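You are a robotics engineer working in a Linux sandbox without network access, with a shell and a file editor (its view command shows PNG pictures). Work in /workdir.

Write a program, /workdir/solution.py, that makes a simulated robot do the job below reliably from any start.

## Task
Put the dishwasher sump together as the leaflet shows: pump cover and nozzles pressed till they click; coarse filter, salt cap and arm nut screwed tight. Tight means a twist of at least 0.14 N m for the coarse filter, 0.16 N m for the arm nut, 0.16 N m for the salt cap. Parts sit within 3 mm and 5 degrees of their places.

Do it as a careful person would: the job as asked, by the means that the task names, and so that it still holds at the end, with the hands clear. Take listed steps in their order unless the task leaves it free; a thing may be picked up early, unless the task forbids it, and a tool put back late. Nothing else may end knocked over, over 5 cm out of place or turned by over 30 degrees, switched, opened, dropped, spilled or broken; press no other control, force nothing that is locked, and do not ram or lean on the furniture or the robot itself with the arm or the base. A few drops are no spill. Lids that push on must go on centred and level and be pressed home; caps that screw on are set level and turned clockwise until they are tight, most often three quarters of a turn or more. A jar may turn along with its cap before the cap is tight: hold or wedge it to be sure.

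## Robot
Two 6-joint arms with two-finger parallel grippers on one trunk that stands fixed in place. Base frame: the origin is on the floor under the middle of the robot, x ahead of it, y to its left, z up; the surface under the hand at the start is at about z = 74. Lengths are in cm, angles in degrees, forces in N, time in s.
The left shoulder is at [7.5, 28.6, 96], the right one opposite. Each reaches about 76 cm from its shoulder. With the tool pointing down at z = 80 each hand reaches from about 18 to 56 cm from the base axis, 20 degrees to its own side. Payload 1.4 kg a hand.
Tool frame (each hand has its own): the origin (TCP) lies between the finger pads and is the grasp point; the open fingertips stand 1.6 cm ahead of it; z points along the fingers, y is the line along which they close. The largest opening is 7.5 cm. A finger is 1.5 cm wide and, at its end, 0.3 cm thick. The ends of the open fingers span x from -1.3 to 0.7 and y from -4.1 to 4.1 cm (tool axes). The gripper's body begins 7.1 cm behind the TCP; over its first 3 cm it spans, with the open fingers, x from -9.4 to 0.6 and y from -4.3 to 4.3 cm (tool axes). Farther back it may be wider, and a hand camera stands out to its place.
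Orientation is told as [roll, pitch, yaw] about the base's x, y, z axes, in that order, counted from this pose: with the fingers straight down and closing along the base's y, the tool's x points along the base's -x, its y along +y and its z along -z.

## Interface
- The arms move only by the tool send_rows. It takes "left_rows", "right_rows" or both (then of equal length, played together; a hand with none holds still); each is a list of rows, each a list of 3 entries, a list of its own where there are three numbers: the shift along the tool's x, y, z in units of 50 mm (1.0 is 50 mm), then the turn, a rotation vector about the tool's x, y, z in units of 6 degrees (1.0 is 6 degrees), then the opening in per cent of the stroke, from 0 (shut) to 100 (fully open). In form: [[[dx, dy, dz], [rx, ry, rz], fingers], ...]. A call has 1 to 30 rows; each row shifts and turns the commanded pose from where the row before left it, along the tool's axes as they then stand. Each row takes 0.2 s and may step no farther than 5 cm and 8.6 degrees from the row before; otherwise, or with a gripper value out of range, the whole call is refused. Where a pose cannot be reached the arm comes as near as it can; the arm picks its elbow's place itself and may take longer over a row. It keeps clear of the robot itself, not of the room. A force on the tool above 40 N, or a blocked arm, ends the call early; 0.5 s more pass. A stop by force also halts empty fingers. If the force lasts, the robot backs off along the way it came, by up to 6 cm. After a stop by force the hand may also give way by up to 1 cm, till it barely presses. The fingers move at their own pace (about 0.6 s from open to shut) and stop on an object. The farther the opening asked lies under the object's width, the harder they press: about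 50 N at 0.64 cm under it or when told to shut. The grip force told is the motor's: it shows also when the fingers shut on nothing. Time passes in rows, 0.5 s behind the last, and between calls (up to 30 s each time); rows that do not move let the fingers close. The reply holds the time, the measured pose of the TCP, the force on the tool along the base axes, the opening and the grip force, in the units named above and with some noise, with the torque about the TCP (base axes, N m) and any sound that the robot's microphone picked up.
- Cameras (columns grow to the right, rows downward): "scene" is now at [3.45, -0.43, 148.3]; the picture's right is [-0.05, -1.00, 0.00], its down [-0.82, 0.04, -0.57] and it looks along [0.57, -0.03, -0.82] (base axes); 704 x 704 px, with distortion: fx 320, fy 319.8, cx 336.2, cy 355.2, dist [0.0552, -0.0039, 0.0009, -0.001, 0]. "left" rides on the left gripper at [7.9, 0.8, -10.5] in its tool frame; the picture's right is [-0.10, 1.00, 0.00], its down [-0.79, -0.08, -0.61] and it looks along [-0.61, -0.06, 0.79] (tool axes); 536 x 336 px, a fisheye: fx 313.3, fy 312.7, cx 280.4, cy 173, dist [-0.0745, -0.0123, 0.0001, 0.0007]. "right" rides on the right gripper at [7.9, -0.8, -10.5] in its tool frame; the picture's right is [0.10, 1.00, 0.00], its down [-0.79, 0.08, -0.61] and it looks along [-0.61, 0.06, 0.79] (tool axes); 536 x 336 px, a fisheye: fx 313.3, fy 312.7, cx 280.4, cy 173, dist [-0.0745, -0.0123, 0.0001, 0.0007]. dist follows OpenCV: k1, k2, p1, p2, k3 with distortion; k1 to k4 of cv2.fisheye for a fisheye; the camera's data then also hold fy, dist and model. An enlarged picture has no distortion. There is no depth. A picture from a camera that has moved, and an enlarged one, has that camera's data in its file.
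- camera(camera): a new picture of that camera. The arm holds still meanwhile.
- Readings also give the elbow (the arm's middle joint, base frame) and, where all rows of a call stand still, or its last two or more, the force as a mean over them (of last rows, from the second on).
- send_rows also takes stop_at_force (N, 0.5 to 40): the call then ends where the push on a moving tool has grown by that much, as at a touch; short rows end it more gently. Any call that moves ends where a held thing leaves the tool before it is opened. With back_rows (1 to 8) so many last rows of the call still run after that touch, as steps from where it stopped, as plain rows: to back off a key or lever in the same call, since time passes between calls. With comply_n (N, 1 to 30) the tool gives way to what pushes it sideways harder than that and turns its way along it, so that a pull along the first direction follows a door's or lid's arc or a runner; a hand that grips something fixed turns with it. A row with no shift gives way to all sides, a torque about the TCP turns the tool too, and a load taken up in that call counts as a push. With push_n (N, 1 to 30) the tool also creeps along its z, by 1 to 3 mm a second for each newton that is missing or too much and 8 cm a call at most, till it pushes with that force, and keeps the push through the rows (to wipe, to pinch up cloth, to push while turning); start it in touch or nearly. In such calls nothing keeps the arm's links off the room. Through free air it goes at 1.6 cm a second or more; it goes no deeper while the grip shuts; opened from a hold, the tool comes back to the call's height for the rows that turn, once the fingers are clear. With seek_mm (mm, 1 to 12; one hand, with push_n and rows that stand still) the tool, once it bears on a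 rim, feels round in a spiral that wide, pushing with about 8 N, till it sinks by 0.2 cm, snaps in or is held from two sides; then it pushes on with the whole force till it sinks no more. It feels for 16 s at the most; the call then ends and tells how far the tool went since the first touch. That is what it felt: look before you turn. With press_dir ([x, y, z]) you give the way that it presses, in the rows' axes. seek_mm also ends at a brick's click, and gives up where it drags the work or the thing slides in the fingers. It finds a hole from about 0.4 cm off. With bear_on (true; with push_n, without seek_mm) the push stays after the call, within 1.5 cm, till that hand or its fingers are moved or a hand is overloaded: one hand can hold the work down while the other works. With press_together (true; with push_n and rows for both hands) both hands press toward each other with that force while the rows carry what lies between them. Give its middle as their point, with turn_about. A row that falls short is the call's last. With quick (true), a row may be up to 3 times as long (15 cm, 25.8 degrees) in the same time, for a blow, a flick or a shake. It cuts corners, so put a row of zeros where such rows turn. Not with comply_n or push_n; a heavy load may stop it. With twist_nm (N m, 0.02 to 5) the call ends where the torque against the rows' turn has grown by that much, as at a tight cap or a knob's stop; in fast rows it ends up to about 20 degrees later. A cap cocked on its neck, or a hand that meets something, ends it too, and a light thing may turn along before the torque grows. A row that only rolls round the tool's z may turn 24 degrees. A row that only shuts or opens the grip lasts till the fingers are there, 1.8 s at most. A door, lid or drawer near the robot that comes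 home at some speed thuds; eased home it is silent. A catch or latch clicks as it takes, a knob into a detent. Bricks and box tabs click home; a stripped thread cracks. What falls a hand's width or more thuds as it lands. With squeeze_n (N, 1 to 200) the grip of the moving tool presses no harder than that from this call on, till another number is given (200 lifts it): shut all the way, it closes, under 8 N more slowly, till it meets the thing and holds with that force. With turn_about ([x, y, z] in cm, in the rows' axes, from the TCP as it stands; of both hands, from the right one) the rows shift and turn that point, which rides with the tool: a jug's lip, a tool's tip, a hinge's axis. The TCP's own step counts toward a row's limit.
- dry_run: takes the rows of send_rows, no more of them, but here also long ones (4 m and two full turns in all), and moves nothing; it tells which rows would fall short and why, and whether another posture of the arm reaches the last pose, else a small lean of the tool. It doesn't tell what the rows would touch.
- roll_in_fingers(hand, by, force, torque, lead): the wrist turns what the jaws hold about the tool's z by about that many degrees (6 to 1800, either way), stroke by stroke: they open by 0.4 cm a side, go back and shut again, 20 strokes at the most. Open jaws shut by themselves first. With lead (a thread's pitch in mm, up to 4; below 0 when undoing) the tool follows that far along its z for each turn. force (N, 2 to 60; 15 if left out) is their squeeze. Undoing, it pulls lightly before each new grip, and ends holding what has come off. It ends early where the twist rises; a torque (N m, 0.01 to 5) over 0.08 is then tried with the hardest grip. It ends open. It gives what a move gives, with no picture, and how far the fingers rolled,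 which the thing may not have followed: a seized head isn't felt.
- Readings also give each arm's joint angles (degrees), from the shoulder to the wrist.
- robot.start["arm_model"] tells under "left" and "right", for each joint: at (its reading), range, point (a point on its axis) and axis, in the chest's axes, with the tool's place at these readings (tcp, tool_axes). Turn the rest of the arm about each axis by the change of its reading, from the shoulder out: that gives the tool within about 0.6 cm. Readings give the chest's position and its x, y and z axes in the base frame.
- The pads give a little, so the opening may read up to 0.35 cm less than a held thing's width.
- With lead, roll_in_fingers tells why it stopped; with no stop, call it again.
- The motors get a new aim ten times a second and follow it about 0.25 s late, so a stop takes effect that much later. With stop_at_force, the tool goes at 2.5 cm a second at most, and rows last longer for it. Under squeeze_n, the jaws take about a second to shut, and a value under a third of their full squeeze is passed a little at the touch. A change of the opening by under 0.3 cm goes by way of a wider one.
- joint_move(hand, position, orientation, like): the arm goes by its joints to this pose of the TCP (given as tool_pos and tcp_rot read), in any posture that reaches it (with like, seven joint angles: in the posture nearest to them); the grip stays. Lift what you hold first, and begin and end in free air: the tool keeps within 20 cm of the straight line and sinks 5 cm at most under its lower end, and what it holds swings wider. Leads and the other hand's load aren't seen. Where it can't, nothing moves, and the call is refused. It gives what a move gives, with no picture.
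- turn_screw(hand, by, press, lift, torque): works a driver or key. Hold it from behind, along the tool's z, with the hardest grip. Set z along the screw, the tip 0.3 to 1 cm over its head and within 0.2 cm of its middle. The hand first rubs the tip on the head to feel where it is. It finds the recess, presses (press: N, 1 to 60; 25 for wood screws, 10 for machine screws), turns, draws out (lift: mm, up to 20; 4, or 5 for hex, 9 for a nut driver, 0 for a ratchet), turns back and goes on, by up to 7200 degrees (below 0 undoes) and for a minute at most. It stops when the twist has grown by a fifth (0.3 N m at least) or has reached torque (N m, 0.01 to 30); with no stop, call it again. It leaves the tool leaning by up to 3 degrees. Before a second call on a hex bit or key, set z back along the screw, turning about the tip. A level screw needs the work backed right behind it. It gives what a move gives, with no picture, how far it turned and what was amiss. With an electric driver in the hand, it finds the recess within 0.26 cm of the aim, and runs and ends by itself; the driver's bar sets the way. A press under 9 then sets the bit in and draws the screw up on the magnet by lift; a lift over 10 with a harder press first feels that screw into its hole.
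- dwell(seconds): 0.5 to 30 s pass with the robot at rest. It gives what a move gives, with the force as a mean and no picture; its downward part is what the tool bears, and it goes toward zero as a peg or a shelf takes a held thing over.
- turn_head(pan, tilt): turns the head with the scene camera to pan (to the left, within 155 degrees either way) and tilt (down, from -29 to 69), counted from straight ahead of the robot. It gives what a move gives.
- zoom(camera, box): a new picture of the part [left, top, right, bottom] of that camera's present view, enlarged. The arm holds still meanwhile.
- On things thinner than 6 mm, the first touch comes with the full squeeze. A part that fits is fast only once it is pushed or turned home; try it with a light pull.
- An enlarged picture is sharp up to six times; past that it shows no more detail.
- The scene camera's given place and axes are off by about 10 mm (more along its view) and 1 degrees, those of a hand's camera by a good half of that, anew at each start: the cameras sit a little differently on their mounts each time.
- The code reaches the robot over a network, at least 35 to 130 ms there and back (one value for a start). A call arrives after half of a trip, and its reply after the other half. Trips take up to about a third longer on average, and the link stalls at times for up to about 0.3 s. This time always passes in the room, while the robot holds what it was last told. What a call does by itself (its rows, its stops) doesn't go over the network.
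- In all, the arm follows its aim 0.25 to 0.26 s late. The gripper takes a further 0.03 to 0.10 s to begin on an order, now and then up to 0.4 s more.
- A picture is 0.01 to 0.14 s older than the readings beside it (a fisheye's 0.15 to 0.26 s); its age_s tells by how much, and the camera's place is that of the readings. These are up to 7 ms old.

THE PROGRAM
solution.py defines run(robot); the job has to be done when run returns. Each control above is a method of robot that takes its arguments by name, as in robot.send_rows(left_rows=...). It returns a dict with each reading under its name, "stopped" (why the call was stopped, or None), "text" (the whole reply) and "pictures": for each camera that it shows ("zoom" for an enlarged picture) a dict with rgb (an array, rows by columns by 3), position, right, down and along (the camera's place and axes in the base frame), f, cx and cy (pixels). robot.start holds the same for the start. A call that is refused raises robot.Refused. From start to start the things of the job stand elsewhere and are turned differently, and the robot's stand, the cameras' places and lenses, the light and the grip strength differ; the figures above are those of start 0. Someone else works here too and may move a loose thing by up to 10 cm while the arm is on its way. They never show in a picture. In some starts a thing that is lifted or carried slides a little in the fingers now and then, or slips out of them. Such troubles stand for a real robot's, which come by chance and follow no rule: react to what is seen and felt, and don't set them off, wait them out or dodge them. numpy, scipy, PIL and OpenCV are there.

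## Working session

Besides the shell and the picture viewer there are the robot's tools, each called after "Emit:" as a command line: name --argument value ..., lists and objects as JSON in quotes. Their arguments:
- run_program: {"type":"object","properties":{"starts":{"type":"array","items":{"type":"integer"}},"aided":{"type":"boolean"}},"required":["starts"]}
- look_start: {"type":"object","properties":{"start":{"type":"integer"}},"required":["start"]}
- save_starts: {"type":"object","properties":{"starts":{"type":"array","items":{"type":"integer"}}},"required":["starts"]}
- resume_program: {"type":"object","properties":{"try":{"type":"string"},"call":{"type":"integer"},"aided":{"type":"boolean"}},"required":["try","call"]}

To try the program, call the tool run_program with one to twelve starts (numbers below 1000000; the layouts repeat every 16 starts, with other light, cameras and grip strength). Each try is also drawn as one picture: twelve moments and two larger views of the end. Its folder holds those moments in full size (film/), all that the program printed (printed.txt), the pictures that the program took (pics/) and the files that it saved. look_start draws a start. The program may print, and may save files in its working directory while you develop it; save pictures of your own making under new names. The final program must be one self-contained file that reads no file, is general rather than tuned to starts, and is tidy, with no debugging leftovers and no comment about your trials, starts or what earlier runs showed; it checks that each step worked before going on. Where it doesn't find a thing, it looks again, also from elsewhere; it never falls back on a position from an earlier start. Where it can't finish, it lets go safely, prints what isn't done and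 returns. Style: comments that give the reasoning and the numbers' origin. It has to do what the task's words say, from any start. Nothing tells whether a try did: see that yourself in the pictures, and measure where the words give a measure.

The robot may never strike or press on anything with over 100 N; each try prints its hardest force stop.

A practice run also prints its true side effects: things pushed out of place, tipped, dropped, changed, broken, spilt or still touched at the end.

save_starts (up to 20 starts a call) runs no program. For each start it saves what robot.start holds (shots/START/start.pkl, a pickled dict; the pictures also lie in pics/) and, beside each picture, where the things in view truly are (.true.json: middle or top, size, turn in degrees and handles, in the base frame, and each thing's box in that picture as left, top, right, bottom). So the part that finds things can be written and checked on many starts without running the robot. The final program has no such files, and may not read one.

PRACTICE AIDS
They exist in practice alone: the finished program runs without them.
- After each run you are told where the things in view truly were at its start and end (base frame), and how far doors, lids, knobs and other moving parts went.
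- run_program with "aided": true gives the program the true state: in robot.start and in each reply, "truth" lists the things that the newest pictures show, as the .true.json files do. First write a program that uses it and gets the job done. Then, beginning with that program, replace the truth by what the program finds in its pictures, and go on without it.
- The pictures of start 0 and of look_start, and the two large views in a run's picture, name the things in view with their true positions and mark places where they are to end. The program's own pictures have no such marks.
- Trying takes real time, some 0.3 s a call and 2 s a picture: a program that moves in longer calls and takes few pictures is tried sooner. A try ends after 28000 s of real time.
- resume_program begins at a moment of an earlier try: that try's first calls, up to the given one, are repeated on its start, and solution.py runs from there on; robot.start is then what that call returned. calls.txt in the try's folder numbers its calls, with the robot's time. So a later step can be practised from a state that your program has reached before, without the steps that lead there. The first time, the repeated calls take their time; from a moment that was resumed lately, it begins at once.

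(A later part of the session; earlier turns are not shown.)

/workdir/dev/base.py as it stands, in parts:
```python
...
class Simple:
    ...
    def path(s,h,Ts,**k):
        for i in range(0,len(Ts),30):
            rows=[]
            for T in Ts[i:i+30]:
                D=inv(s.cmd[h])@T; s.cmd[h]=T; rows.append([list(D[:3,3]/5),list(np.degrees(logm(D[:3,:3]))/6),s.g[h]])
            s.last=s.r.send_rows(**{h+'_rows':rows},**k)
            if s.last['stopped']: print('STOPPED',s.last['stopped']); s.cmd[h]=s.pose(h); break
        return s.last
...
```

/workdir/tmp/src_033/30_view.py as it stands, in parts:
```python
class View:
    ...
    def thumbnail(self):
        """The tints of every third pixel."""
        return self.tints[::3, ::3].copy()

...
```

Emit:
run_program --starts '[7104,81233,152018,240019,333332,471125,605558,912343]'

```text
start 7104: the program ran to its end; ended at 1724 s after 954 calls; force stops 0; side effects: none; picture: runs/047_start7104/film.png
truly, at the start (base frame, cm): pump impeller middle [50.5, -33.1, 76.3], turned -122.0 degrees; valve ball middle [42.4, -45.9, 76.0], turned -32.0 degrees; flat sieve middle [38.6, 21.3, 76.0], turned -75.0 degrees; fine filter middle [61.1, 14.2, 77.0], turned -69.0 degrees; thrust ring middle [47.6, -37.7, 75.7], turned -122.0 degrees; nozzle arm middle [61.9, -36.5, 75.0], turned -97.0 degrees; pump cover middle [54.2, 32.6, 75.5], turned -100.0 degrees; coarse filter middle [69.3, 22.9, 77.6], turned -91.0 degrees; arm nut middle [44.9, -42.1, 76.0], turned -122.0 degrees; yellow nozzle middle [39.8, -37.8, 75.6], turned -122.0 degrees; green nozzle middle [45.2, -29.4, 75.6], turned -122.0 degrees; green nozzle middle [37.2, -42.0, 75.6], turned -122.0 degrees; yellow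 nozzle middle [42.5, -33.6, 75.6], turned -122.0 degrees; salt cap middle [69.5, -41.3, 74.9], turned -96.0 degrees; sieve rest middle [38.3, 22.5, 74.7], turned -75.0 degrees; peg board middle [44.6, -37.8, 74.9], turned -122.0 degrees
truly, at the end (base frame, cm): pump impeller middle [51.2, 1.8, 76.2], turned -82.0 degrees; valve ball middle [45.4, 2.5, 76.5], turned 0.0 degrees; flat sieve middle [49.0, -4.0, 79.8], turned -90.0 degrees; fine filter middle [48.5, -4.6, 78.4], turned -91.0 degrees; thrust ring middle [50.8, -10.8, 83.4], turned -79.0 degrees; nozzle arm middle [50.8, -10.8, 84.8], turned -90.0 degrees; pump cover middle [51.2, 1.8, 77.3], turned -89.0 degrees; coarse filter middle [48.5, -4.5, 79.7], turned 80.0 degrees; arm nut middle [50.8, -10.8, 86.7], turned -43.0 degrees; yellow nozzle middle [50.7, -19.3, 85.4], turned -104.0 degrees; green nozzle middle [50.8, -6.0, 85.4], turned -95.0 degrees; green nozzle middle [50.8, -15.6, 85.4], turned -85.0 degrees; yellow nozzle middle [50.9, -2.3, 85.5], turned -86.0 degrees; salt cap middle [45.0, -17.8, 80.2], turned 143.0 degrees; marker ball middle [42.0, 55.0, 76.5], turned -90.0 degrees; brass thumb nut middle [44.5, 49.5, 75.7], turned -90.0 degrees
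The sump is put together.

start 81233: the program ran to its end; ended at 1730 s after 941 calls; force stops 0; side effects: none; picture: runs/047_start81233/film.png
truly, at the start (base frame, cm): pump impeller middle [38.2, -27.7, 76.3], turned -54.0 degrees; valve ball middle [47.1, -40.0, 76.0], turned 36.0 degrees; flat sieve middle [39.1, 18.4, 76.0], turned -80.0 degrees; fine filter middle [56.9, 11.4, 77.0], turned -103.0 degrees; thrust ring middle [41.3, -32.1, 75.7], turned -54.0 degrees; nozzle arm middle [60.3, -36.1, 75.0], turned -68.0 degrees; pump cover middle [60.2, 35.3, 75.5], turned -88.0 degrees; coarse filter middle [56.9, 19.6, 77.6], turned -60.0 degrees; arm nut middle [44.4, -36.3, 76.0], turned -54.0 degrees; yellow nozzle middle [38.6, -39.4, 75.6], turned -54.0 degrees; green nozzle middle [32.7, -31.3, 75.6], turned -54.0 degrees; green nozzle middle [41.5, -43.4, 75.6], turned -54.0 degrees; yellow nozzle middle [35.7, -35.3, 75.6], turned -54.0 degrees; salt cap middle [69.7, -50.4, 74.9], turned -90.0 degrees; brass thumb nut middle [44.5, 49.5, 75.7], turned -90.0 degrees; marker ball middle [42.0, 55.0, 76.5], turned -90.0 degrees
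truly, at the end (base frame, cm): pump impeller middle [51.2, 1.8, 76.2], turned -27.0 degrees; valve ball middle [45.4, 2.5, 76.5], turned 67.0 degrees; flat sieve middle [49.0, -4.1, 79.8], turned -90.0 degrees; fine filter middle [48.5, -4.6, 78.4], turned -114.0 degrees; thrust ring middle [50.8, -10.8, 83.4], turned -21.0 degrees; nozzle arm middle [50.8, -10.8, 84.8], turned -90.0 degrees; pump cover middle [51.2, 1.8, 77.3], turned -90.0 degrees; coarse filter middle [48.5, -4.5, 79.7], turned 80.0 degrees; arm nut middle [50.8, -10.8, 86.7], turned 6.0 degrees; yellow nozzle middle [50.8, -19.3, 85.4], turned -25.0 degrees; green nozzle middle [50.8, -15.6, 85.5], turned -48.0 degrees; green nozzle middle [50.8, -6.0, 85.4], turned -10.0 degrees; yellow nozzle middle [50.8, -2.3, 85.4], turned 24.0 degrees; salt cap middle [45.0, -17.8, 80.2], turned 169.0 degrees; marker ball middle [42.0, 55.0, 76.5], turned -90.0 degrees; brass thumb nut middle [44.5, 49.5, 75.7], turned -90.0 degrees
The sump is put together.

start 152018: the program ran to its end; ended at 1724 s after 914 calls; force stops 0; side effects: none; picture: runs/047_start152018/film.png
truly, at the start (base frame, cm): pump impeller middle [43.2, -28.7, 76.3], turned -79.0 degrees; valve ball middle [46.2, -43.6, 76.0], turned 11.0 degrees; flat sieve middle [38.2, 21.5, 76.0], turned -74.0 degrees; fine filter middle [59.8, 13.2, 77.0], turned -102.0 degrees; thrust ring middle [44.2, -34.0, 75.7], turned -79.0 degrees; nozzle arm middle [62.8, -28.2, 75.0], turned -83.0 degrees; pump cover middle [65.8, 32.4, 75.5], turned -64.0 degrees; coarse filter middle [54.9, 24.0, 77.6], turned -107.0 degrees; arm nut middle [45.3, -39.1, 76.0], turned -79.0 degrees; yellow nozzle middle [38.7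, -39.5, 75.6], turned -79.0 degrees; green nozzle middle [36.7, -29.7, 75.6], turned -79.0 degrees; green nozzle middle [39.7, -44.4, 75.6], turned -79.0 degrees; yellow nozzle middle [37.7, -34.6, 75.6], turned -79.0 degrees; salt cap middle [63.0, -54.1, 74.9], turned -65.0 degrees; peg board middle [42.1, -36.2, 74.9], turned -79.0 degrees; sieve rest middle [37.9, 22.7, 74.7], turned -74.0 degrees
truly, at the end (base frame, cm): pump impeller middle [51.2, 1.8, 76.2], turned -38.0 degrees; valve ball middle [45.4, 2.5, 76.5], turned 42.0 degrees; flat sieve middle [49.0, -4.1, 79.8], turned -90.0 degrees; fine filter middle [48.6, -4.6, 78.4], turned -132.0 degrees; thrust ring middle [50.8, -10.8, 83.4], turned -48.0 degrees; nozzle arm middle [50.8, -10.8, 84.8], turned -90.0 degrees; coarse filter middle [48.5, -4.5, 79.7], turned 79.0 degrees; arm nut middle [50.8, -10.8, 86.7], turned -19.0 degrees; yellow nozzle middle [50.9, -19.3, 85.4], turned -50.0 degrees; green nozzle middle [50.8, -15.6, 85.4], turned -59.0 degrees; green nozzle middle [50.8, -6.0, 85.4], turned -31.0 degrees; yellow nozzle middle [50.7, -2.3, 85.4], turned -29.0 degrees; salt cap middle [45.0, -17.8, 80.2], turned -176.0 degrees; marker ball middle [42.0, 55.0, 76.5], turned -90.0 degrees; brass thumb nut middle [44.5, 49.5, 75.7], turned -90.0 degrees; marker ball middle [42.0, 60.0, 76.5], turned -90.0 degrees
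The sump is put together.

start 240019: the program ran to its end; ended at 1802 s after 999 calls; force stops 0; side effects: none; picture: runs/047_start240019/film.png
truly, at the start (base frame, cm): pump impeller middle [38.3, -30.4, 76.3], turned -84.0 degrees; valve ball middle [39.8, -45.5, 76.0], turned 6.0 degrees; flat sieve middle [38.2, 20.3, 76.0], turned -104.0 degrees; fine filter middle [60.7, 15.3, 77.0], turned -93.0 degrees; thrust ring middle [38.8, -35.8, 75.7], turned -84.0 degrees; nozzle arm middle [64.8, -34.7, 75.0], turned -86.0 degrees; pump cover middle [73.0, 21.4, 75.5], turned -105.0 degrees; coarse filter middle [56.6, 23.4, 77.6], turned -72.0 degrees; arm nut middle [39.3, -40.9, 76.0], turned -84.0 degrees; yellow nozzle middle [32.8, -40.7, 75.6], turned -84.0 degrees; green nozzle middle [31.8, -30.7, 75.6], turned -84.0 degrees; green nozzle middle [33.3, -45.7, 75.6], turned -84.0 degrees; yellow nozzle middle [32.3, -35.7, 75.6], turned -84.0 degrees; salt cap middle [66.6, -51.8, 74.9], turned -72.0 degrees; sieve rest middle [38.5, 21.5, 74.7], turned -104.0 degrees; peg board middle [36.5, -37.8, 74.9], turned -84.0 degrees
truly, at the end (base frame, cm): pump impeller middle [51.2, 1.8, 76.2], turned -25.0 degrees; valve ball middle [45.4, 2.5, 76.5], turned 42.0 degrees; flat sieve middle [49.0, -4.0, 79.8], turned -90.0 degrees; fine filter middle [48.5, -4.5, 78.4], turned -113.0 degrees; thrust ring middle [50.8, -10.8, 83.4], turned -53.0 degrees; nozzle arm middle [50.8, -10.8, 84.8], turned -90.0 degrees; pump cover middle [51.2, 1.8, 77.3], turned -88.0 degrees; coarse filter middle [48.5, -4.5, 79.7], turned 80.0 degrees; arm nut middle [50.8, -10.8, 86.7], turned -15.0 degrees; yellow nozzle middle [50.8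, -19.3, 85.4], turned -55.0 degrees; green nozzle middle [50.7, -6.0, 85.4], turned -5.0 degrees; green nozzle middle [50.8, -15.6, 85.4], turned -49.0 degrees; yellow nozzle middle [50.7, -2.3, 85.4], turned 15.0 degrees; salt cap middle [45.0, -17.8, 80.2], turned 148.0 degrees; marker ball middle [42.0, 55.0, 76.5], turned -90.0 degrees; brass thumb nut middle [44.5, 49.5, 75.7], turned -90.0 degrees
The sump is put together.

start 333332: the program ran to its end; ended at 1702 s after 906 calls; force stops 0; side effects: none; picture: runs/047_start333332/film.png
truly, at the start (base frame, cm): pump impeller middle [42.5, -31.7, 76.3], turned -90.0 degrees; valve ball middle [42.4, -46.9, 76.0], turned 0.0 degrees; flat sieve middle [37.3, 24.5, 76.0], turned -101.0 degrees; fine filter middle [61.3, 12.1, 77.0], turned -90.0 degrees; thrust ring middle [42.5, -37.1, 75.7], turned -90.0 degrees; nozzle arm middle [60.9, -32.0, 75.0], turned -118.0 degrees; pump cover middle [58.4, 25.0, 75.5], turned -103.0 degrees; coarse filter middle [50.7, 13.7, 77.6], turned -110.0 degrees; arm nut middle [42.4, -42.3, 76.0], turned -90.0 degrees; yellow nozzle middle [35.9, -41.3, 75.6], turned -90.0 degrees; green nozzle middle [36.0, -31.3, 75.6], turned -90.0 degrees; green nozzle middle [35.9, -46.3, 75.6], turned -90.0 degrees; yellow nozzle middle [36.0, -36.3, 75.6], turned -90.0 degrees; salt cap middle [67.2, -49.1, 74.9], turned -68.0 degrees; peg board middle [39.9, -38.9, 74.9], turned -90.0 degrees; sieve rest middle [37.6, 25.7, 74.7], turned -101.0 degrees
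truly, at the end (base frame, cm): pump impeller middle [51.2, 1.8, 76.2], turned -52.0 degrees; valve ball middle [45.4, 2.5, 76.5], turned 41.0 degrees; flat sieve middle [49.0, -4.1, 79.8], turned -90.0 degrees; fine filter middle [48.5, -4.5, 78.4], turned -110.0 degrees; thrust ring middle [50.8, -10.8, 83.4], turned -61.0 degrees; nozzle arm middle [50.8, -10.8, 84.8], turned -89.0 degrees; coarse filter middle [48.5, -4.5, 79.7], turned 79.0 degrees; arm nut middle [50.8, -10.8, 86.7], turned -21.0 degrees; yellow nozzle middle [50.9, -19.3, 85.4], turned -62.0 degrees; green nozzle middle [50.9, -15.6, 85.4], turned -72.0 degrees; green nozzle middle [50.7, -6.0, 85.4], turned -33.0 degrees; yellow nozzle middle [50.7, -2.3, 85.4], turned -62.0 degrees; salt cap middle [45.0, -17.8, 80.2], turned -179.0 degrees; marker ball middle [42.0, 55.0, 76.5], turned -90.0 degrees; brass thumb nut middle [44.5, 49.5, 75.7], turned -90.0 degrees; marker ball middle [42.0, 60.0, 76.5], turned -90.0 degrees
The sump is put together.

start 471125: the program ran to its end; ended at 1776 s after 972 calls; force stops 0; side effects: none; picture: runs/047_start471125/film.png
truly, at the start (base frame, cm): pump impeller middle [42.2, -33.9, 76.3], turned -57.0 degrees; valve ball middle [50.5, -46.6, 76.0], turned 33.0 degrees; flat sieve middle [39.5, 25.2, 76.0], turned -58.0 degrees; fine filter middle [56.8, 11.6, 77.0], turned -102.0 degrees; thrust ring middle [45.2, -38.4, 75.7], turned -57.0 degrees; nozzle arm middle [59.9, -36.6, 75.0], turned -92.0 degrees; pump cover middle [74.9, 29.5, 75.5], turned -105.0 degrees; coarse filter middle [70.5, 15.8, 77.6], turned -114.0 degrees; arm nut middle [48.0, -42.8, 76.0], turned -57.0 degrees; yellow nozzle middle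 [42.0, -45.5, 75.6], turned -57.0 degrees; green nozzle middle [36.6, -37.1, 75.6], turned -57.0 degrees; green nozzle middle [44.8, -49.7, 75.6], turned -57.0 degrees; yellow nozzle middle [39.3, -41.3, 75.6], turned -57.0 degrees; salt cap middle [67.5, -49.0, 74.9], turned -124.0 degrees; sieve rest middle [38.8, 26.2, 74.7], turned -58.0 degrees; peg board middle [44.0, -41.3, 74.9], turned -57.0 degrees
truly, at the end (base frame, cm): pump impeller middle [51.2, 1.8, 76.2], turned -19.0 degrees; valve ball middle [45.4, 2.5, 76.5], turned 76.0 degrees; flat sieve middle [49.0, -4.0, 79.8], turned -90.0 degrees; fine filter middle [48.5, -4.6, 78.4], turned -113.0 degrees; thrust ring middle [50.8, -10.8, 83.4], turned -17.0 degrees; nozzle arm middle [50.8, -10.8, 84.8], turned -91.0 degrees; coarse filter middle [48.5, -4.5, 79.7], turned 79.0 degrees; arm nut middle [50.8, -10.8, 86.7], turned 12.0 degrees; yellow nozzle middle [50.9, -2.3, 85.4], turned 1.0 degrees; green nozzle middle [50.7, -15.6, 85.4], turned -27.0 degrees; green nozzle middle [50.8, -6.0, 85.4], turned -10.0 degrees; yellow nozzle middle [50.7, -19.3, 85.4], turned -38.0 degrees; salt cap middle [45.0, -17.8, 80.2], turned 115.0 degrees; marker ball middle [42.0, 55.0, 76.5], turned -90.0 degrees; brass thumb nut middle [44.5, 49.5, 75.7], turned -90.0 degrees; marker ball middle [42.0, 60.0, 76.5], turned -90.0 degrees
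The sump is put together.

start 605558: the program ran to its end; ended at 1661 s after 910 calls; force stops 0; side effects: none; picture: runs/047_start605558/film.png
truly, at the start (base frame, cm): pump impeller middle [40.8, -30.0, 76.3], turned -92.0 degrees; valve ball middle [40.2, -45.2, 76.0], turned -2.0 degrees; flat sieve middle [34.9, 10.5, 76.0], turned -107.0 degrees; fine filter middle [61.8, 12.8, 77.0], turned -58.0 degrees; thrust ring middle [40.6, -35.4, 75.7], turned -92.0 degrees; nozzle arm middle [56.3, -35.6, 75.0], turned -123.0 degrees; pump cover middle [59.2, 21.7, 75.5], turned -86.0 degrees; coarse filter middle [51.2, 19.1, 77.6], turned -51.0 degrees; arm nut middle [40.4, -40.6, 76.0], turned -92.0 degrees; yellow nozzle middle [33.9, -39.4, 75.6], turned -92.0 degrees; green nozzle middle [34.3, -29.4, 75.6], turned -92.0 degrees; green nozzle middle [33.7, -44.4, 75.6], turned -92.0 degrees; yellow nozzle middle [34.1, -34.4, 75.6], turned -92.0 degrees; salt cap middle [63.5, -54.0, 74.9], turned -82.0 degrees; sieve rest middle [35.2, 11.7, 74.7], turned -107.0 degrees; peg board middle [38.0, -37.1, 74.9], turned -92.0 degrees
truly, at the end (base frame, cm): pump impeller middle [51.2, 1.8, 76.2], turned -53.0 degrees; valve ball middle [45.4, 2.5, 76.5], turned 21.0 degrees; flat sieve middle [49.1, -4.0, 79.8], turned -90.0 degrees; fine filter middle [48.5, -4.5, 78.4], turned -78.0 degrees; thrust ring middle [50.8, -10.8, 83.4], turned -51.0 degrees; nozzle arm middle [50.8, -10.8, 84.8], turned -90.0 degrees; coarse filter middle [48.5, -4.5, 79.7], turned 169.0 degrees; arm nut middle [50.8, -10.8, 86.7], turned -22.0 degrees; yellow nozzle middle [50.8, -19.4, 85.5], turned -56.0 degrees; green nozzle middle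 [50.8, -6.0, 85.4], turned -83.0 degrees; green nozzle middle [50.8, -15.6, 85.4], turned -46.0 degrees; yellow nozzle middle [50.8, -2.3, 85.4], turned -104.0 degrees; salt cap middle [45.0, -17.8, 80.2], turned 168.0 degrees; marker ball middle [42.0, 55.0, 76.5], turned -90.0 degrees; brass thumb nut middle [44.5, 49.5, 75.7], turned -90.0 degrees; marker ball middle [42.0, 60.0, 76.5], turned -90.0 degrees
The sump is put together.

start 912343: the program ran to its end; ended at 1777 s after 966 calls; force stops 0; side effects: none; picture: runs/047_start912343/film.png
truly, at the start (base frame, cm): pump impeller middle [44.4, -32.5, 76.3], turned -101.0 degrees; valve ball middle [41.5, -47.5, 76.0], turned -11.0 degrees; flat sieve middle [41.9, 24.2, 76.0], turned -98.0 degrees; fine filter middle [64.7, 9.9, 77.0], turned -61.0 degrees; thrust ring middle [43.4, -37.8, 75.7], turned -101.0 degrees; nozzle arm middle [62.3, -32.5, 75.0], turned -98.0 degrees; pump cover middle [59.8, 31.8, 75.5], turned -108.0 degrees; coarse filter middle [56.4, 23.1, 77.6], turned -126.0 degrees; arm nut middle [42.4, -42.9, 76.0], turned -101.0 degrees; yellow nozzle middle [36.2, -40.8, 75.6], turned -101.0 degrees; green nozzle middle [38.1, -31.0, 75.6], turned -101.0 degrees; green nozzle middle [35.2, -45.7, 75.6], turned -101.0 degrees; yellow nozzle middle [37.1, -35.9, 75.6], turned -101.0 degrees; salt cap middle [65.0, -50.3, 74.9], turned -100.0 degrees; sieve rest middle [42.0, 25.5, 74.7], turned -98.0 degrees; peg board middle [40.6, -39.1, 74.9], turned -101.0 degrees
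truly, at the end (base frame, cm): pump impeller middle [51.2, 1.8, 76.2], turned -72.0 degrees; valve ball middle [45.4, 2.5, 76.5], turned 29.0 degrees; flat sieve middle [49.0, -4.0, 79.8], turned -90.0 degrees; fine filter middle [48.5, -4.5, 78.4], turned -82.0 degrees; thrust ring middle [50.8, -10.8, 83.4], turned -74.0 degrees; nozzle arm middle [50.8, -10.8, 84.8], turned -90.0 degrees; pump cover middle [51.2, 1.8, 77.3], turned -86.0 degrees; coarse filter middle [48.5, -4.5, 79.7], turned 80.0 degrees; arm nut middle [50.8, -10.8, 86.7], turned -31.0 degrees; yellow nozzle middle [50.9, -2.3, 85.4], turned -53.0 degrees; green nozzle middle [50.8, -6.0, 85.4], turned -74.0 degrees; green nozzle middle [50.8, -15.6, 85.4], turned -54.0 degrees; yellow nozzle middle [50.7, -19.3, 85.4], turned -83.0 degrees; salt cap middle [45.0, -17.8, 80.2], turned 150.0 degrees; marker ball middle [42.0, 55.0, 76.5], turned -90.0 degrees; brass thumb nut middle [44.5, 49.5, 75.7], turned -90.0 degrees
Setback: the pump cover is not where it was.
Setback: the sump is not seen past the fingers.
The sump is put together.
```

```bash
cd /workdir && python - <<'EOF'
import glob,os,re
from PIL import Image, ImageDraw
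fs=sorted(glob.glob('runs/047_start912343/pics/*.png'), key=lambda f:int(os.path.basename(f).split('_')[0]))
sel=[f for f in fs if 88<=int(os.path.basename(f).split('_')[0])<=230]
print(len(sel))
sel=sel[:60]
W=160;H=160
sheet=Image.new('RGB',(10*W,((len(sel)+9)//10)*H))
for i,f in enumerate(sel):
    im=Image.open(f).convert('RGB'); im.thumbnail((W,H))
    ImageDraw.Draw(im).text((2,2),os.path.basename(f)[:-4],fill=(255,255,0))
    sheet.paste(im,((i%10)*W,(i//10)*H))
sheet.save('tmp/sheet_912343.png')
EOF
grep -n -i "cover" solution.py; sed -n 1970,2080p solution.py
```

```text
46
594:    cover = lathe(0.15, [(0, 1.66), (2.55, 1.66), (2.55, 0.1), (2.88, 0.1), (2.88, 1.66), (2.88, 1.86),
612:        Thing("pump cover", cover, (0.43, 0.14, 0.09), (2.3, 1.93), np.pi,
646:    Step("pump cover", (*PUMP, 1.8), (0.6,), clicks=True),
    def align(self, arm, step):
        """Looks afresh at the load and at what it goes on to. Gives the seat."""
        view = self.sight_load(arm)
        slide = offset(inv(arm.hold), arm.grasp)
        if norm(slide[:3]) > 0.9 or slide[2] < -0.35 or norm(slide[3:5]) > 12 * DEG:
            raise Mishap(f"the {step.part} has slid too far in the fingers")
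        if step.mate == self.bar.name:
            self.sight_bar(arm, view)
        elif not self.sight_sump(arm, view):
            raise Mishap("the sump is not seen past the fingers")
        return self.pressed_seat(step, arm.held)

    def enter(self, arm, seat, gate, outward):
        """Down to a rim and a little past it.

        A nozzle that touches its hole first kicks the nozzle arm aside. So it lands farther out,
        where it tips and pins the arm, and slides in from there."""
        landing = shifted(seat, 0.7 * outward)
        for above in (0.5, 0.25):
            self.sink(arm, landing, gate + above)
        if norm((arm.held - landing)[:2, 3]) > 0.1:
            self.sink(arm, landing, gate + 0.1)
        height = self.sink(arm, landing, max(gate - 0.5, 0))
        if outward.any() and height > gate - 0.15:
            self.sink(arm, landing, gate - 0.5)
        for _ in range(4):
            if (arm.held - seat)[:3, 3] @ outward < 0.15:
                break
            self.sink(arm, shifted(seat, -0.1 * outward), gate - 0.4)

    def passes(self, arm, seat, gate, step):
        """Whether the load drops past a rim, by itself or after a light rub.

        A rim under 0.5 cm high is lost in the doubt of the readings, and is left to the last look."""
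        def under(limit):
            if any(step.hole):    # caught off its middle, it tips in the fingers and does not stop the hand
                self.sight_load(arm)
            return apply(arm.held, step.hole)[2] - seat[2, 3] < limit

        if under(gate - 0.35):
            return True
        self.sink(arm, seat, max(gate - 0.6, -0.1))
        if under(gate - 0.35):
            return True
        # The soft wrist takes up most of the rub, which shifts the load by about 0.2 cm only.
        self.bear(arm, seat, 1.2 if any(step.hole) else 2, min(0.9, gate / 2))
        return under(max(gate - 0.35, 0.5))

    def land(self, arm, seat):
        """The last of the way down. Each time that the load falls short, the arm leans on it more."""
        if arm.held[2, 3] - seat[2, 3] > 0.9:
            self.sink(arm, seat, 0.6)
            if self.sink(arm, seat, 0.3) > 1.2:
                raise Mishap(f"the {arm.load.name} sticks on its way down")
        for _ in range(3):
            if self.sink(arm, seat, -0.15) < 0.12:
                break

    def clicks(self, arm, seat):
        """Presses ever harder until the click is heard; these catches give at 4 to 12 N."""
        for push in (3, 6, 9, 12, 15):
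            if "snap" in arm.heard or "click" in arm.heard or norm((arm.held - seat)[:2, 3]) > 0.6:
                break
            arm.make_up(seat[:3, 3], 0.6, 0, 0.5)
            self.bear(arm, seat, push, 0.35 if push == 3 else 0)
        return "snap" in arm.heard or "click" in arm.heard

    def swing(self, arm, axis, angle, pace=5 * DEG, **options):
        """Turns the load about an upright axis by pace a row. Gives whether a twist ended that."""
        held = arm.held
        angles = np.linspace(0, angle, int(abs(angle) / pace) + 2)[1:]
        return arm.move(*[upright(*axis[:2], held[2, 3], yaw_of(held) + part) @ inv(arm.hold) for part in angles],
                        **options)

    def catches(self, arm, seat, step):
        """Starts a thread with a first stroke under light pressure, and tries it with a light pull."""
        if self.bear(arm, seat, 3, 0.35) > step.gates[-1] - 0.1:
            return False
        for _ in range(3):
            arm.make_up(seat[:3, 3], 0.5, 0, 0.5)
            if self.swing(arm, seat[:3, 3], -FIRST_STROKE / 3, 2 * DEG, push=4, twist_nm=TIGHT):
                self.swing(arm, seat[:3, 3], wrapped(yaw_of(seat) - yaw_of(arm.held)) + 5 * DEG)    # cocked
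                return False
        low = arm.held[2, 3] - seat[2, 3]
        arm.lag[2] = 0
        return self.bear(arm, self.seat_of(step, arm.held), -4) < low + 0.45

    def lower(self, arm, seat, step):
        """Takes the load down past each rim in turn, and at the last one gets it to click or catch."""
        self.travel(arm, shifted(seat, UP * (step.gates[0] + 2.6)) @ inv(arm.hold))
        seat, arm.heard = self.align(arm, step), ""
        for gate in step.gates:
            for aside in ASIDE:
                # In stages and always downward, so that the joints' friction keeps to one side.
                for above, turn in ((1.5, 0.8), (0.85, 0.5)):
                    if arm.held[2, 3] - seat[2, 3] > gate + above + 0.2:
                        self.sink(arm, seat, gate + above, turn)
                seat = frame(seat, self.align(arm, step)[:3, 3])
                target = shifted(seat, aside)
                self.enter(arm, target, gate, self.outward(step))
                if gate == step.gates[-1] and (step.clicks or step.thread):
                    arm.load.fast = self.clicks(arm, target) if step.clicks else self.catches(arm, target, step)
                    if arm.load.fast:
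                        break
                elif self.passes(arm, target, gate, step):
                    break
                arm.lag = np.zeros(6)
                arm.move(shifted(arm.pose, UP * 1.2), shifted(seat, UP * (gate + 1.8)) @ inv(arm.hold), stride=1.0)
            else:
                raise Mishap(f"the {step.part} does not go on")
```

View /workdir/tmp/sheet_912343.png

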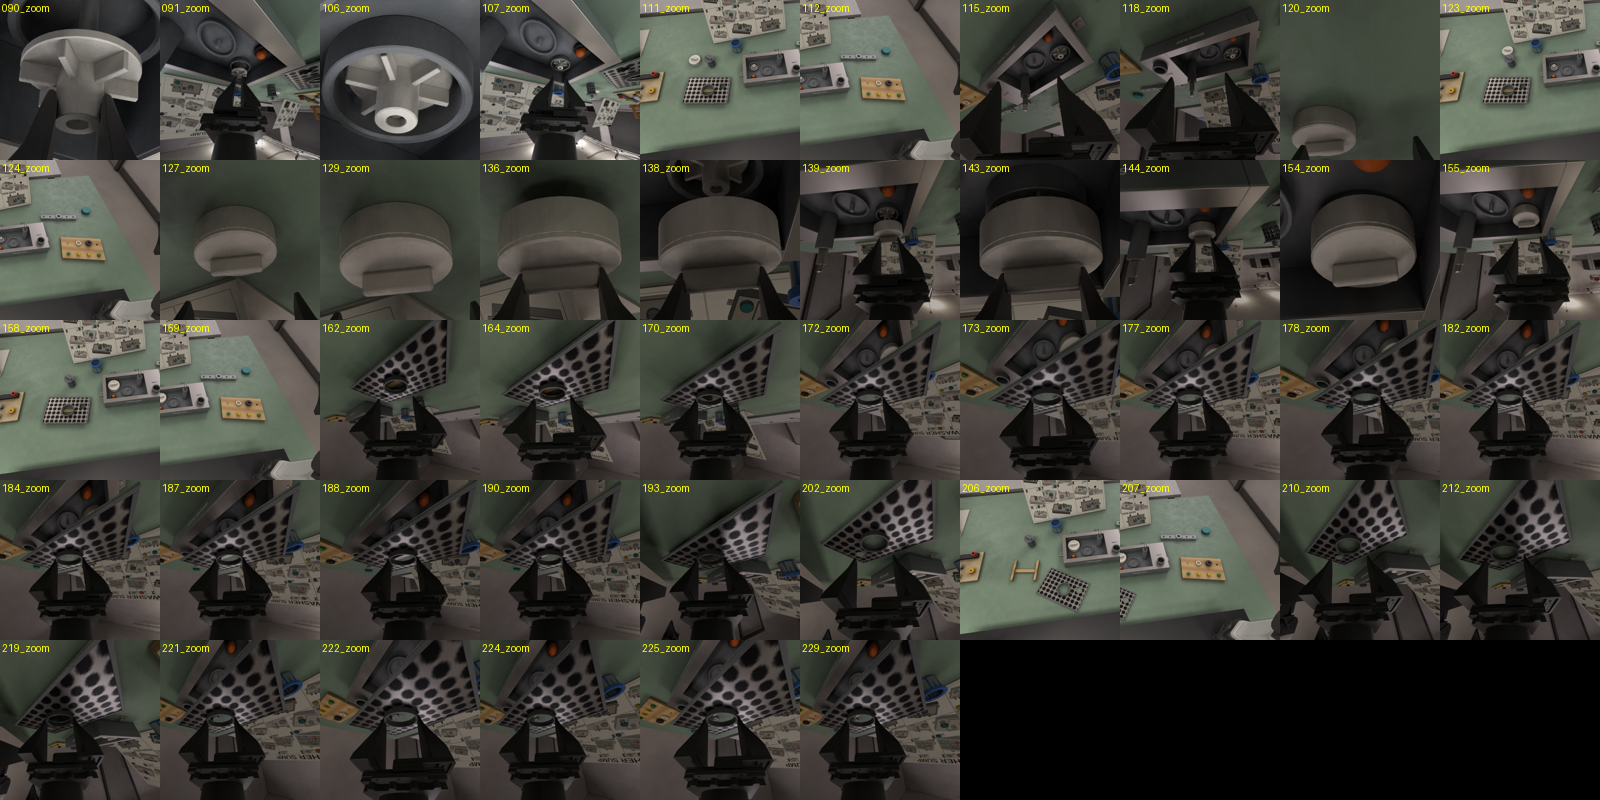

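```bash
cd /workdir && sed -n 1587,1604p solution.py; grep -n "def make_up" -A22 solution.py; grep -n "note(" src/95_job.py; sed -n 590,598p solution.py; sed -n 612,614p solution.py; for d in runs/03[3-9]_* runs/02[5-9]_* runs/03[0-2]_*; do [ -f $d/notes.txt ] && grep -h -E "CHECK pump cover|check pump cover" $d/notes.txt | cut -c1-200 | sed "s|^|$d |"; done
```

```text
    def sink(self, arm, seat, height, turn=0.3):
        """One stage of the way down the seat's axis. Gives the height that the load got to."""
        arm.make_up(arm.held[:3, 3], turn=turn)
        stride = np.clip(abs(arm.held[2, 3] - seat[2, 3] - height) / 4, 0.08, 0.5)
        arm.move(within_reach(arm, shifted(seat, UP * height) @ inv(arm.hold)), stride=stride)
        return arm.held[2, 3] - seat[2, 3]

    def bear(self, arm, seat, push, rub=0.0):
        """Presses the load down, rubbing it to and fro along a star. Gives the height it got to."""
        here = shifted(seat, UP * (arm.held[2, 3] - seat[2, 3]))
        way = [shifted(here, turned(angle) @ (rub, 0, 0)) for angle in np.arange(7 if rub else 0) * 154 * DEG]
        arm.move(*[pose @ inv(arm.hold) for pose in (here, *way, here)], push=push, stride=0.3, rest=1)
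        return arm.held[2, 3] - seat[2, 3]

    def let_go(self, arm):
        arm.load.pose = arm.held
        arm.release()
        self.lift(arm, 4)
960:    def make_up(self, point, across=0.8, height=0.7, turn=0.3):
961-        """Lets later moves make up these shares of what the last one missed by at the point.
962-
963-        Part of each miss is chance, and a turn of the hand reverses joints, whose friction then
964-        upsets the place: so less than the whole is made up, and least of the turn."""
965-        to_point = lever(point - self.pose[:3, 3])
966-        miss = to_point @ (offset(self.aim, self.read) - self.thrust - self.lag)
967-        self.lag += inv(to_point) @ (miss * (across, across, height, turn, turn, turn))
968-        most = np.repeat((1.2, 2.5 * DEG), 3)    # more than this is no friction but something in the way
969-        self.lag = np.clip(self.lag, -most, most)
970-
971-    def shut(self, pose):
972-        """Softly: a pad that meets a fixed part first would jolt the arm with the whole squeeze.
973-
974-        Even so it shakes the joints loose, and about a third of the lag, which was friction, goes."""
975-        self.lag = 0.65 * self.lag
976-        self.move(pose)
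977-        self.opening = 0.0
978-        self.play([self.aim], squeeze_n=22)    # a row that does nothing else waits for the fingers
979-
980-    def release(self):
981-        """Takes the strain out of the arm, so that it does not spring away, and opens a little."""
982-        self.lag = np.zeros(6)
71:            note("   hole", apply(arm.held, step.hole)[2] - seat[2, 3])
118:            note("   start", offset(arm.held, seat) * U, arm.twist)
142:                note("  BLOCKED", gate, aside)
173:        note("SCREW", pitch / DEG, start / DEG)
180:            note("  stroke", gone / DEG, arm.twist, arm.force, arm.width, truth(arm.reply, thing))
198:        note("SEATED", step.part, shift, offset(thing.pose, seat)[3:] / DEG, truth(self.robot.last, thing))
231:            note("STRAIGHT", angle / DEG)
330:                note("MISHAP", trouble, self.robot.n)
    def lathe(spacing, profile, *faint):
        return Shape(spacing).lathe(profile, faint=faint)

    impeller = lathe(0.1, [(1.8, 0.05), (1.8, 0.28), (0.7, 0.28), (0.7, 2), (0.33, 2), (0.33, 0.05), (1.8, 0.05)], 2, 6)
    cover = lathe(0.15, [(0, 1.66), (2.55, 1.66), (2.55, 0.1), (2.88, 0.1), (2.88, 1.66), (2.88, 1.86),
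                         (2.78, 1.98), (0, 1.98)], 1).box(1.78, 0.24, 1.98, 3.1)
    fine = lathe(0.15, [(2.46, 0.16), (2.46, 5.02), (2.835, 5.02), (2.835, 6), (2.248, 6), (2.025, 5.81),
                        (2.025, 0)], 1, 6)
    cap = lathe(0.12, [(0, 1.32), (2.01, 1.32), (2.01, 0.11), (2.12, 0.03), (2.448, 0.03), (2.448, 1.31),
        Thing("pump cover", cover, (0.43, 0.14, 0.09), (2.3, 1.93), np.pi,
              [Grip(3.6, 2.15, RIB_ENDS), Grip(5.8, 0.5, seats=False)], [Clamp(5.8, 1.1)]),
        Thing("flat sieve", sieve_shape(), (-0.4, 0.16, 0.09), (5, 0.28), 2 * np.pi,
```

```bash
cd /workdir && grep -H "SEATED pump cover" runs/*/notes.txt | cut -c6-220 | tail -50
```

```text
017_start2/notes.txt:SEATED pump cover [-0.   -0.   -0.04] [-0.05  0.55  1.08] [([51.2, 1.8, 77.3], [75.8, 78.9], 0, -90.0)]
017_start5/notes.txt:SEATED pump cover [-0.01  0.   -0.05] [-0.06  0.25  1.74] [([51.2, 1.8, 77.3], [75.8, 78.9], 0, -88.0)]
018_start15/notes.txt:SEATED pump cover [-0.   -0.   -0.06] [-0.13  0.22  2.01] [([51.2, 1.8, 77.3], [75.8, 78.9], 0, -88.0)]
018_start16/notes.txt:SEATED pump cover [-0.    0.01 -0.07] [-0.04  0.35 -1.31] [([51.2, 1.8, 77.3], [75.8, 78.9], 0, -91.0)]
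018_start19/notes.txt:SEATED pump cover [ 0.01  0.01 -0.07] [-0.11  0.21 -2.41] [([51.2, 1.8, 77.3], [75.8, 78.9], 0, -92.0)]
018_start24/notes.txt:SEATED pump cover [-0.01  0.   -0.05] [-0.09  0.34  0.76] [([51.2, 1.8, 77.3], [75.8, 78.9], 0, -89.0)]
018_start26/notes.txt:SEATED pump cover [-0.   -0.   -0.04] [-0.07  0.41  0.46] [([51.2, 1.8, 77.3], [75.8, 78.9], 0, -90.0)]
018_start33/notes.txt:SEATED pump cover [ 0.01 -0.   -0.06] [-0.11  0.47  1.72] [([51.2, 1.8, 77.3], [75.8, 78.9], 0, -88.0)]
018_start43/notes.txt:SEATED pump cover [-0.    0.   -0.05] [-0.13  0.53  1.04] [([51.2, 1.8, 77.3], [75.8, 78.9], 0, -90.0)]
018_start46/notes.txt:SEATED pump cover [-0.    0.   -0.05] [-0.11  0.37  0.33] [([51.2, 1.8, 77.3], [75.8, 78.9], 0, -90.0)]
020_start18/notes.txt:SEATED pump cover [-0.   -0.   -0.05] [-0.04  0.55  0.7 ] [([51.2, 1.8, 77.3], [75.8, 78.9], 0, -90.0)]
020_start20/notes.txt:SEATED pump cover [-0.04  0.02 -0.04] [0.15 0.36 1.02] [([51.2, 1.8, 77.3], [75.8, 78.9], 0, -89.0)]
020_start21/notes.txt:SEATED pump cover [-0.03  0.01 -0.04] [-0.08  0.2  -1.36] [([51.2, 1.8, 77.3], [75.8, 78.9], 0, -91.0)]
020_start22/notes.txt:SEATED pump cover [-0.02  0.01 -0.06] [-0.06  0.38  1.62] [([51.2, 1.8, 77.3], [75.8, 78.9], 0, -88.0)]
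020_start23/notes.txt:SEATED pump cover [ 0.04 -0.04  0.04] [0.14 0.2  0.78] [([51.2, 1.8, 77.3], [75.8, 78.9], 0, -89.0)]
020_start25/notes.txt:SEATED pump cover [-0.06 -0.01  0.01] [-0.13  0.73  3.03] [([51.2, 1.8, 77.3], [75.8, 78.9], 0, -84.0)]
020_start26/notes.txt:SEATED pump cover [-0.01  0.   -0.04] [-0.11  0.43  0.61] [([51.2, 1.8, 77.3], [75.8, 78.9], 0, -90.0)]
020_start28/notes.txt:SEATED pump cover [-0.02  0.   -0.03] [-0.08  0.5   1.  ] [([51.2, 1.8, 77.3], [75.8, 78.9], 0, -91.0)]
021_start19/notes.txt:SEATED pump cover [ 0.05 -0.05  0.17] [-0.14  0.01  1.72] [([51.2, 1.8, 77.3], [75.8, 78.9], 0, -88.0)]
021_start21/notes.txt:SEATED pump cover [-0.04  0.01 -0.02] [-0.15  0.31  0.57] [([51.2, 1.8, 77.3], [75.8, 78.9], 0, -89.0)]
021_start23/notes.txt:SEATED pump cover [ 0.05 -0.04  0.06] [-0.02  0.27  1.27] [([51.2, 1.8, 77.3], [75.8, 78.9], 0, -89.0)]
021_start24/notes.txt:SEATED pump cover [-0.    0.   -0.05] [-0.1   0.32 -0.25] [([51.2, 1.8, 77.3], [75.8, 78.9], 0, -90.0)]
021_start26/notes.txt:SEATED pump cover [-0.    0.   -0.04] [-0.11  0.43  0.19] [([51.2, 1.8, 77.3], [75.8, 78.9], 0, -90.0)]
021_start27/notes.txt:SEATED pump cover [-0.03  0.01 -0.04] [0.12 0.34 0.12] [([51.2, 1.8, 77.3], [75.8, 78.9], 0, -90.0)]
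021_start29/notes.txt:SEATED pump cover [-0.   -0.01  0.03] [-0.05  0.32 -1.64] [([51.2, 1.8, 77.3], [75.8, 78.9], 0, -91.0)]
021_start33/notes.txt:SEATED pump cover [-0.02  0.   -0.07] [-0.03  0.39  1.8 ] [([51.2, 1.8, 77.3], [75.8, 78.9], 0, -88.0)]
021_start42/notes.txt:SEATED pump cover [-0.01  0.   -0.06] [-0.14  0.38  1.39] [([51.2, 1.8, 77.3], [75.8, 78.9], 0, -88.0)]
021_start46/notes.txt:SEATED pump cover [-0.   -0.01 -0.05] [-0.02  0.42  0.4 ] [([51.2, 1.8, 77.3], [75.8, 78.9], 0, -90.0)]
030_start114/notes.txt:SEATED pump cover [ 0.01 -0.   -0.07] [-0.11  0.4   1.09] [([51.2, 1.8, 77.3], [75.8, 78.9], 0, -89.0)]
030_start116/notes.txt:SEATED pump cover [-0.01 -0.01 -0.01] [-0.09  0.59  1.74] [([51.2, 1.8, 77.3], [75.8, 78.9], 0, -90.0)]
030_start117/notes.txt:SEATED pump cover [-0.01  0.   -0.04] [-0.13  0.23 -1.49] [([51.2, 1.8, 77.3], [75.8, 78.9], 0, -91.0)]
030_start118/notes.txt:SEATED pump cover [-0.03  0.01 -0.04] [-0.15  0.28  1.03] [([51.2, 1.8, 77.3], [75.8, 78.9], 0, -89.0)]
030_start119/notes.txt:SEATED pump cover [ 0.01 -0.02 -0.07] [-0.06  0.3   1.31] [([51.2, 1.8, 77.3], [75.8, 78.9], 0, -88.0)]
030_start120/notes.txt:SEATED pump cover [-0.05  0.02 -0.01] [-0.01  0.53  0.11] [([51.2, 1.8, 77.3], [75.8, 78.9], 0, -90.0)]
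030_start121/notes.txt:SEATED pump cover [-0.03  0.01 -0.02] [-0.15  0.44  2.05] [([51.2, 1.8, 77.3], [75.8, 78.9], 0, -89.0)]
030_start124/notes.txt:SEATED pump cover [-0.02  0.01 -0.03] [-0.08  0.49 -0.56] [([51.2, 1.8, 77.3], [75.8, 78.9], 0, -92.0)]
032_start128/notes.txt:SEATED pump cover [-0.03  0.   -0.03] [-0.14  0.32  1.27] [([51.2, 1.8, 77.3], [75.8, 78.9], 0, -89.0)]
032_start129/notes.txt:SEATED pump cover [-0.02 -0.   -0.02] [-0.18  0.43 -1.53] [([51.2, 1.8, 77.3], [75.8, 78.9], 0, -91.0)]
032_start131/notes.txt:SEATED pump cover [-0.03 -0.01 -0.03] [-0.05  0.26  1.57] [([51.2, 1.8, 77.3], [75.8, 78.9], 0, -88.0)]
032_start138/notes.txt:SEATED pump cover [-0.02 -0.01 -0.02] [-0.08  0.51  1.49] [([51.2, 1.8, 77.3], [75.8, 78.9], 0, -88.0)]
032_start139/notes.txt:SEATED pump cover [-0.03  0.   -0.03] [-0.1   0.4   1.94] [([51.2, 1.8, 77.3], [75.8, 78.9], 0, -88.0)]
032_start141/notes.txt:SEATED pump cover [-0.03  0.01 -0.03] [-0.07  0.39 -0.2 ] [([51.2, 1.8, 77.3], [75.8, 78.9], 0, -90.0)]
032_start142/notes.txt:SEATED pump cover [-0.03 -0.   -0.03] [-0.02  0.37 -0.13] [([51.2, 1.8, 77.3], [75.8, 78.9], 0, -90.0)]
032_start143/notes.txt:SEATED pump cover [-0.02 -0.01 -0.02] [-0.04  0.38 -2.1 ] [([51.2, 1.8, 77.3], [75.8, 78.9], 0, -92.0)]
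037_start0/notes.txt:SEATED pump cover [-0.04  0.02 -0.04] [-0.06  0.35 -1.13] [([51.2, 1.8, 77.3], [75.8, 78.9], 0, -91.0)]
037_start2003/notes.txt:SEATED pump cover [-0.02 -0.   -0.02] [-0.2   0.55 -0.19] [([51.2, 1.8, 77.3], [75.8, 78.9], 0, -90.0)]
037_start3001/notes.txt:SEATED pump cover [-0.03  0.01 -0.04] [ 0.05  0.39 -3.39] [([51.2, 1.8, 77.3], [75.8, 78.9], 0, -92.0)]
037_start3004/notes.txt:SEATED pump cover [-0.02  0.   -0.03] [-0.08  0.46  1.05] [([51.2, 1.8, 77.3], [75.8, 78.9], 0, -91.0)]
037_start5/notes.txt:SEATED pump cover [ 0.03 -0.01  0.03] [ 0.04  0.22 -1.84] [([51.2, 1.8, 77.3], [75.8, 78.9], 0, -92.0)]
037_start7/notes.txt:SEATED pump cover [-0.01 -0.01 -0.01] [-0.11  0.42  1.34] [([51.2, 1.8, 77.3], [75.8, 78.9], 0, -88.0)]
```

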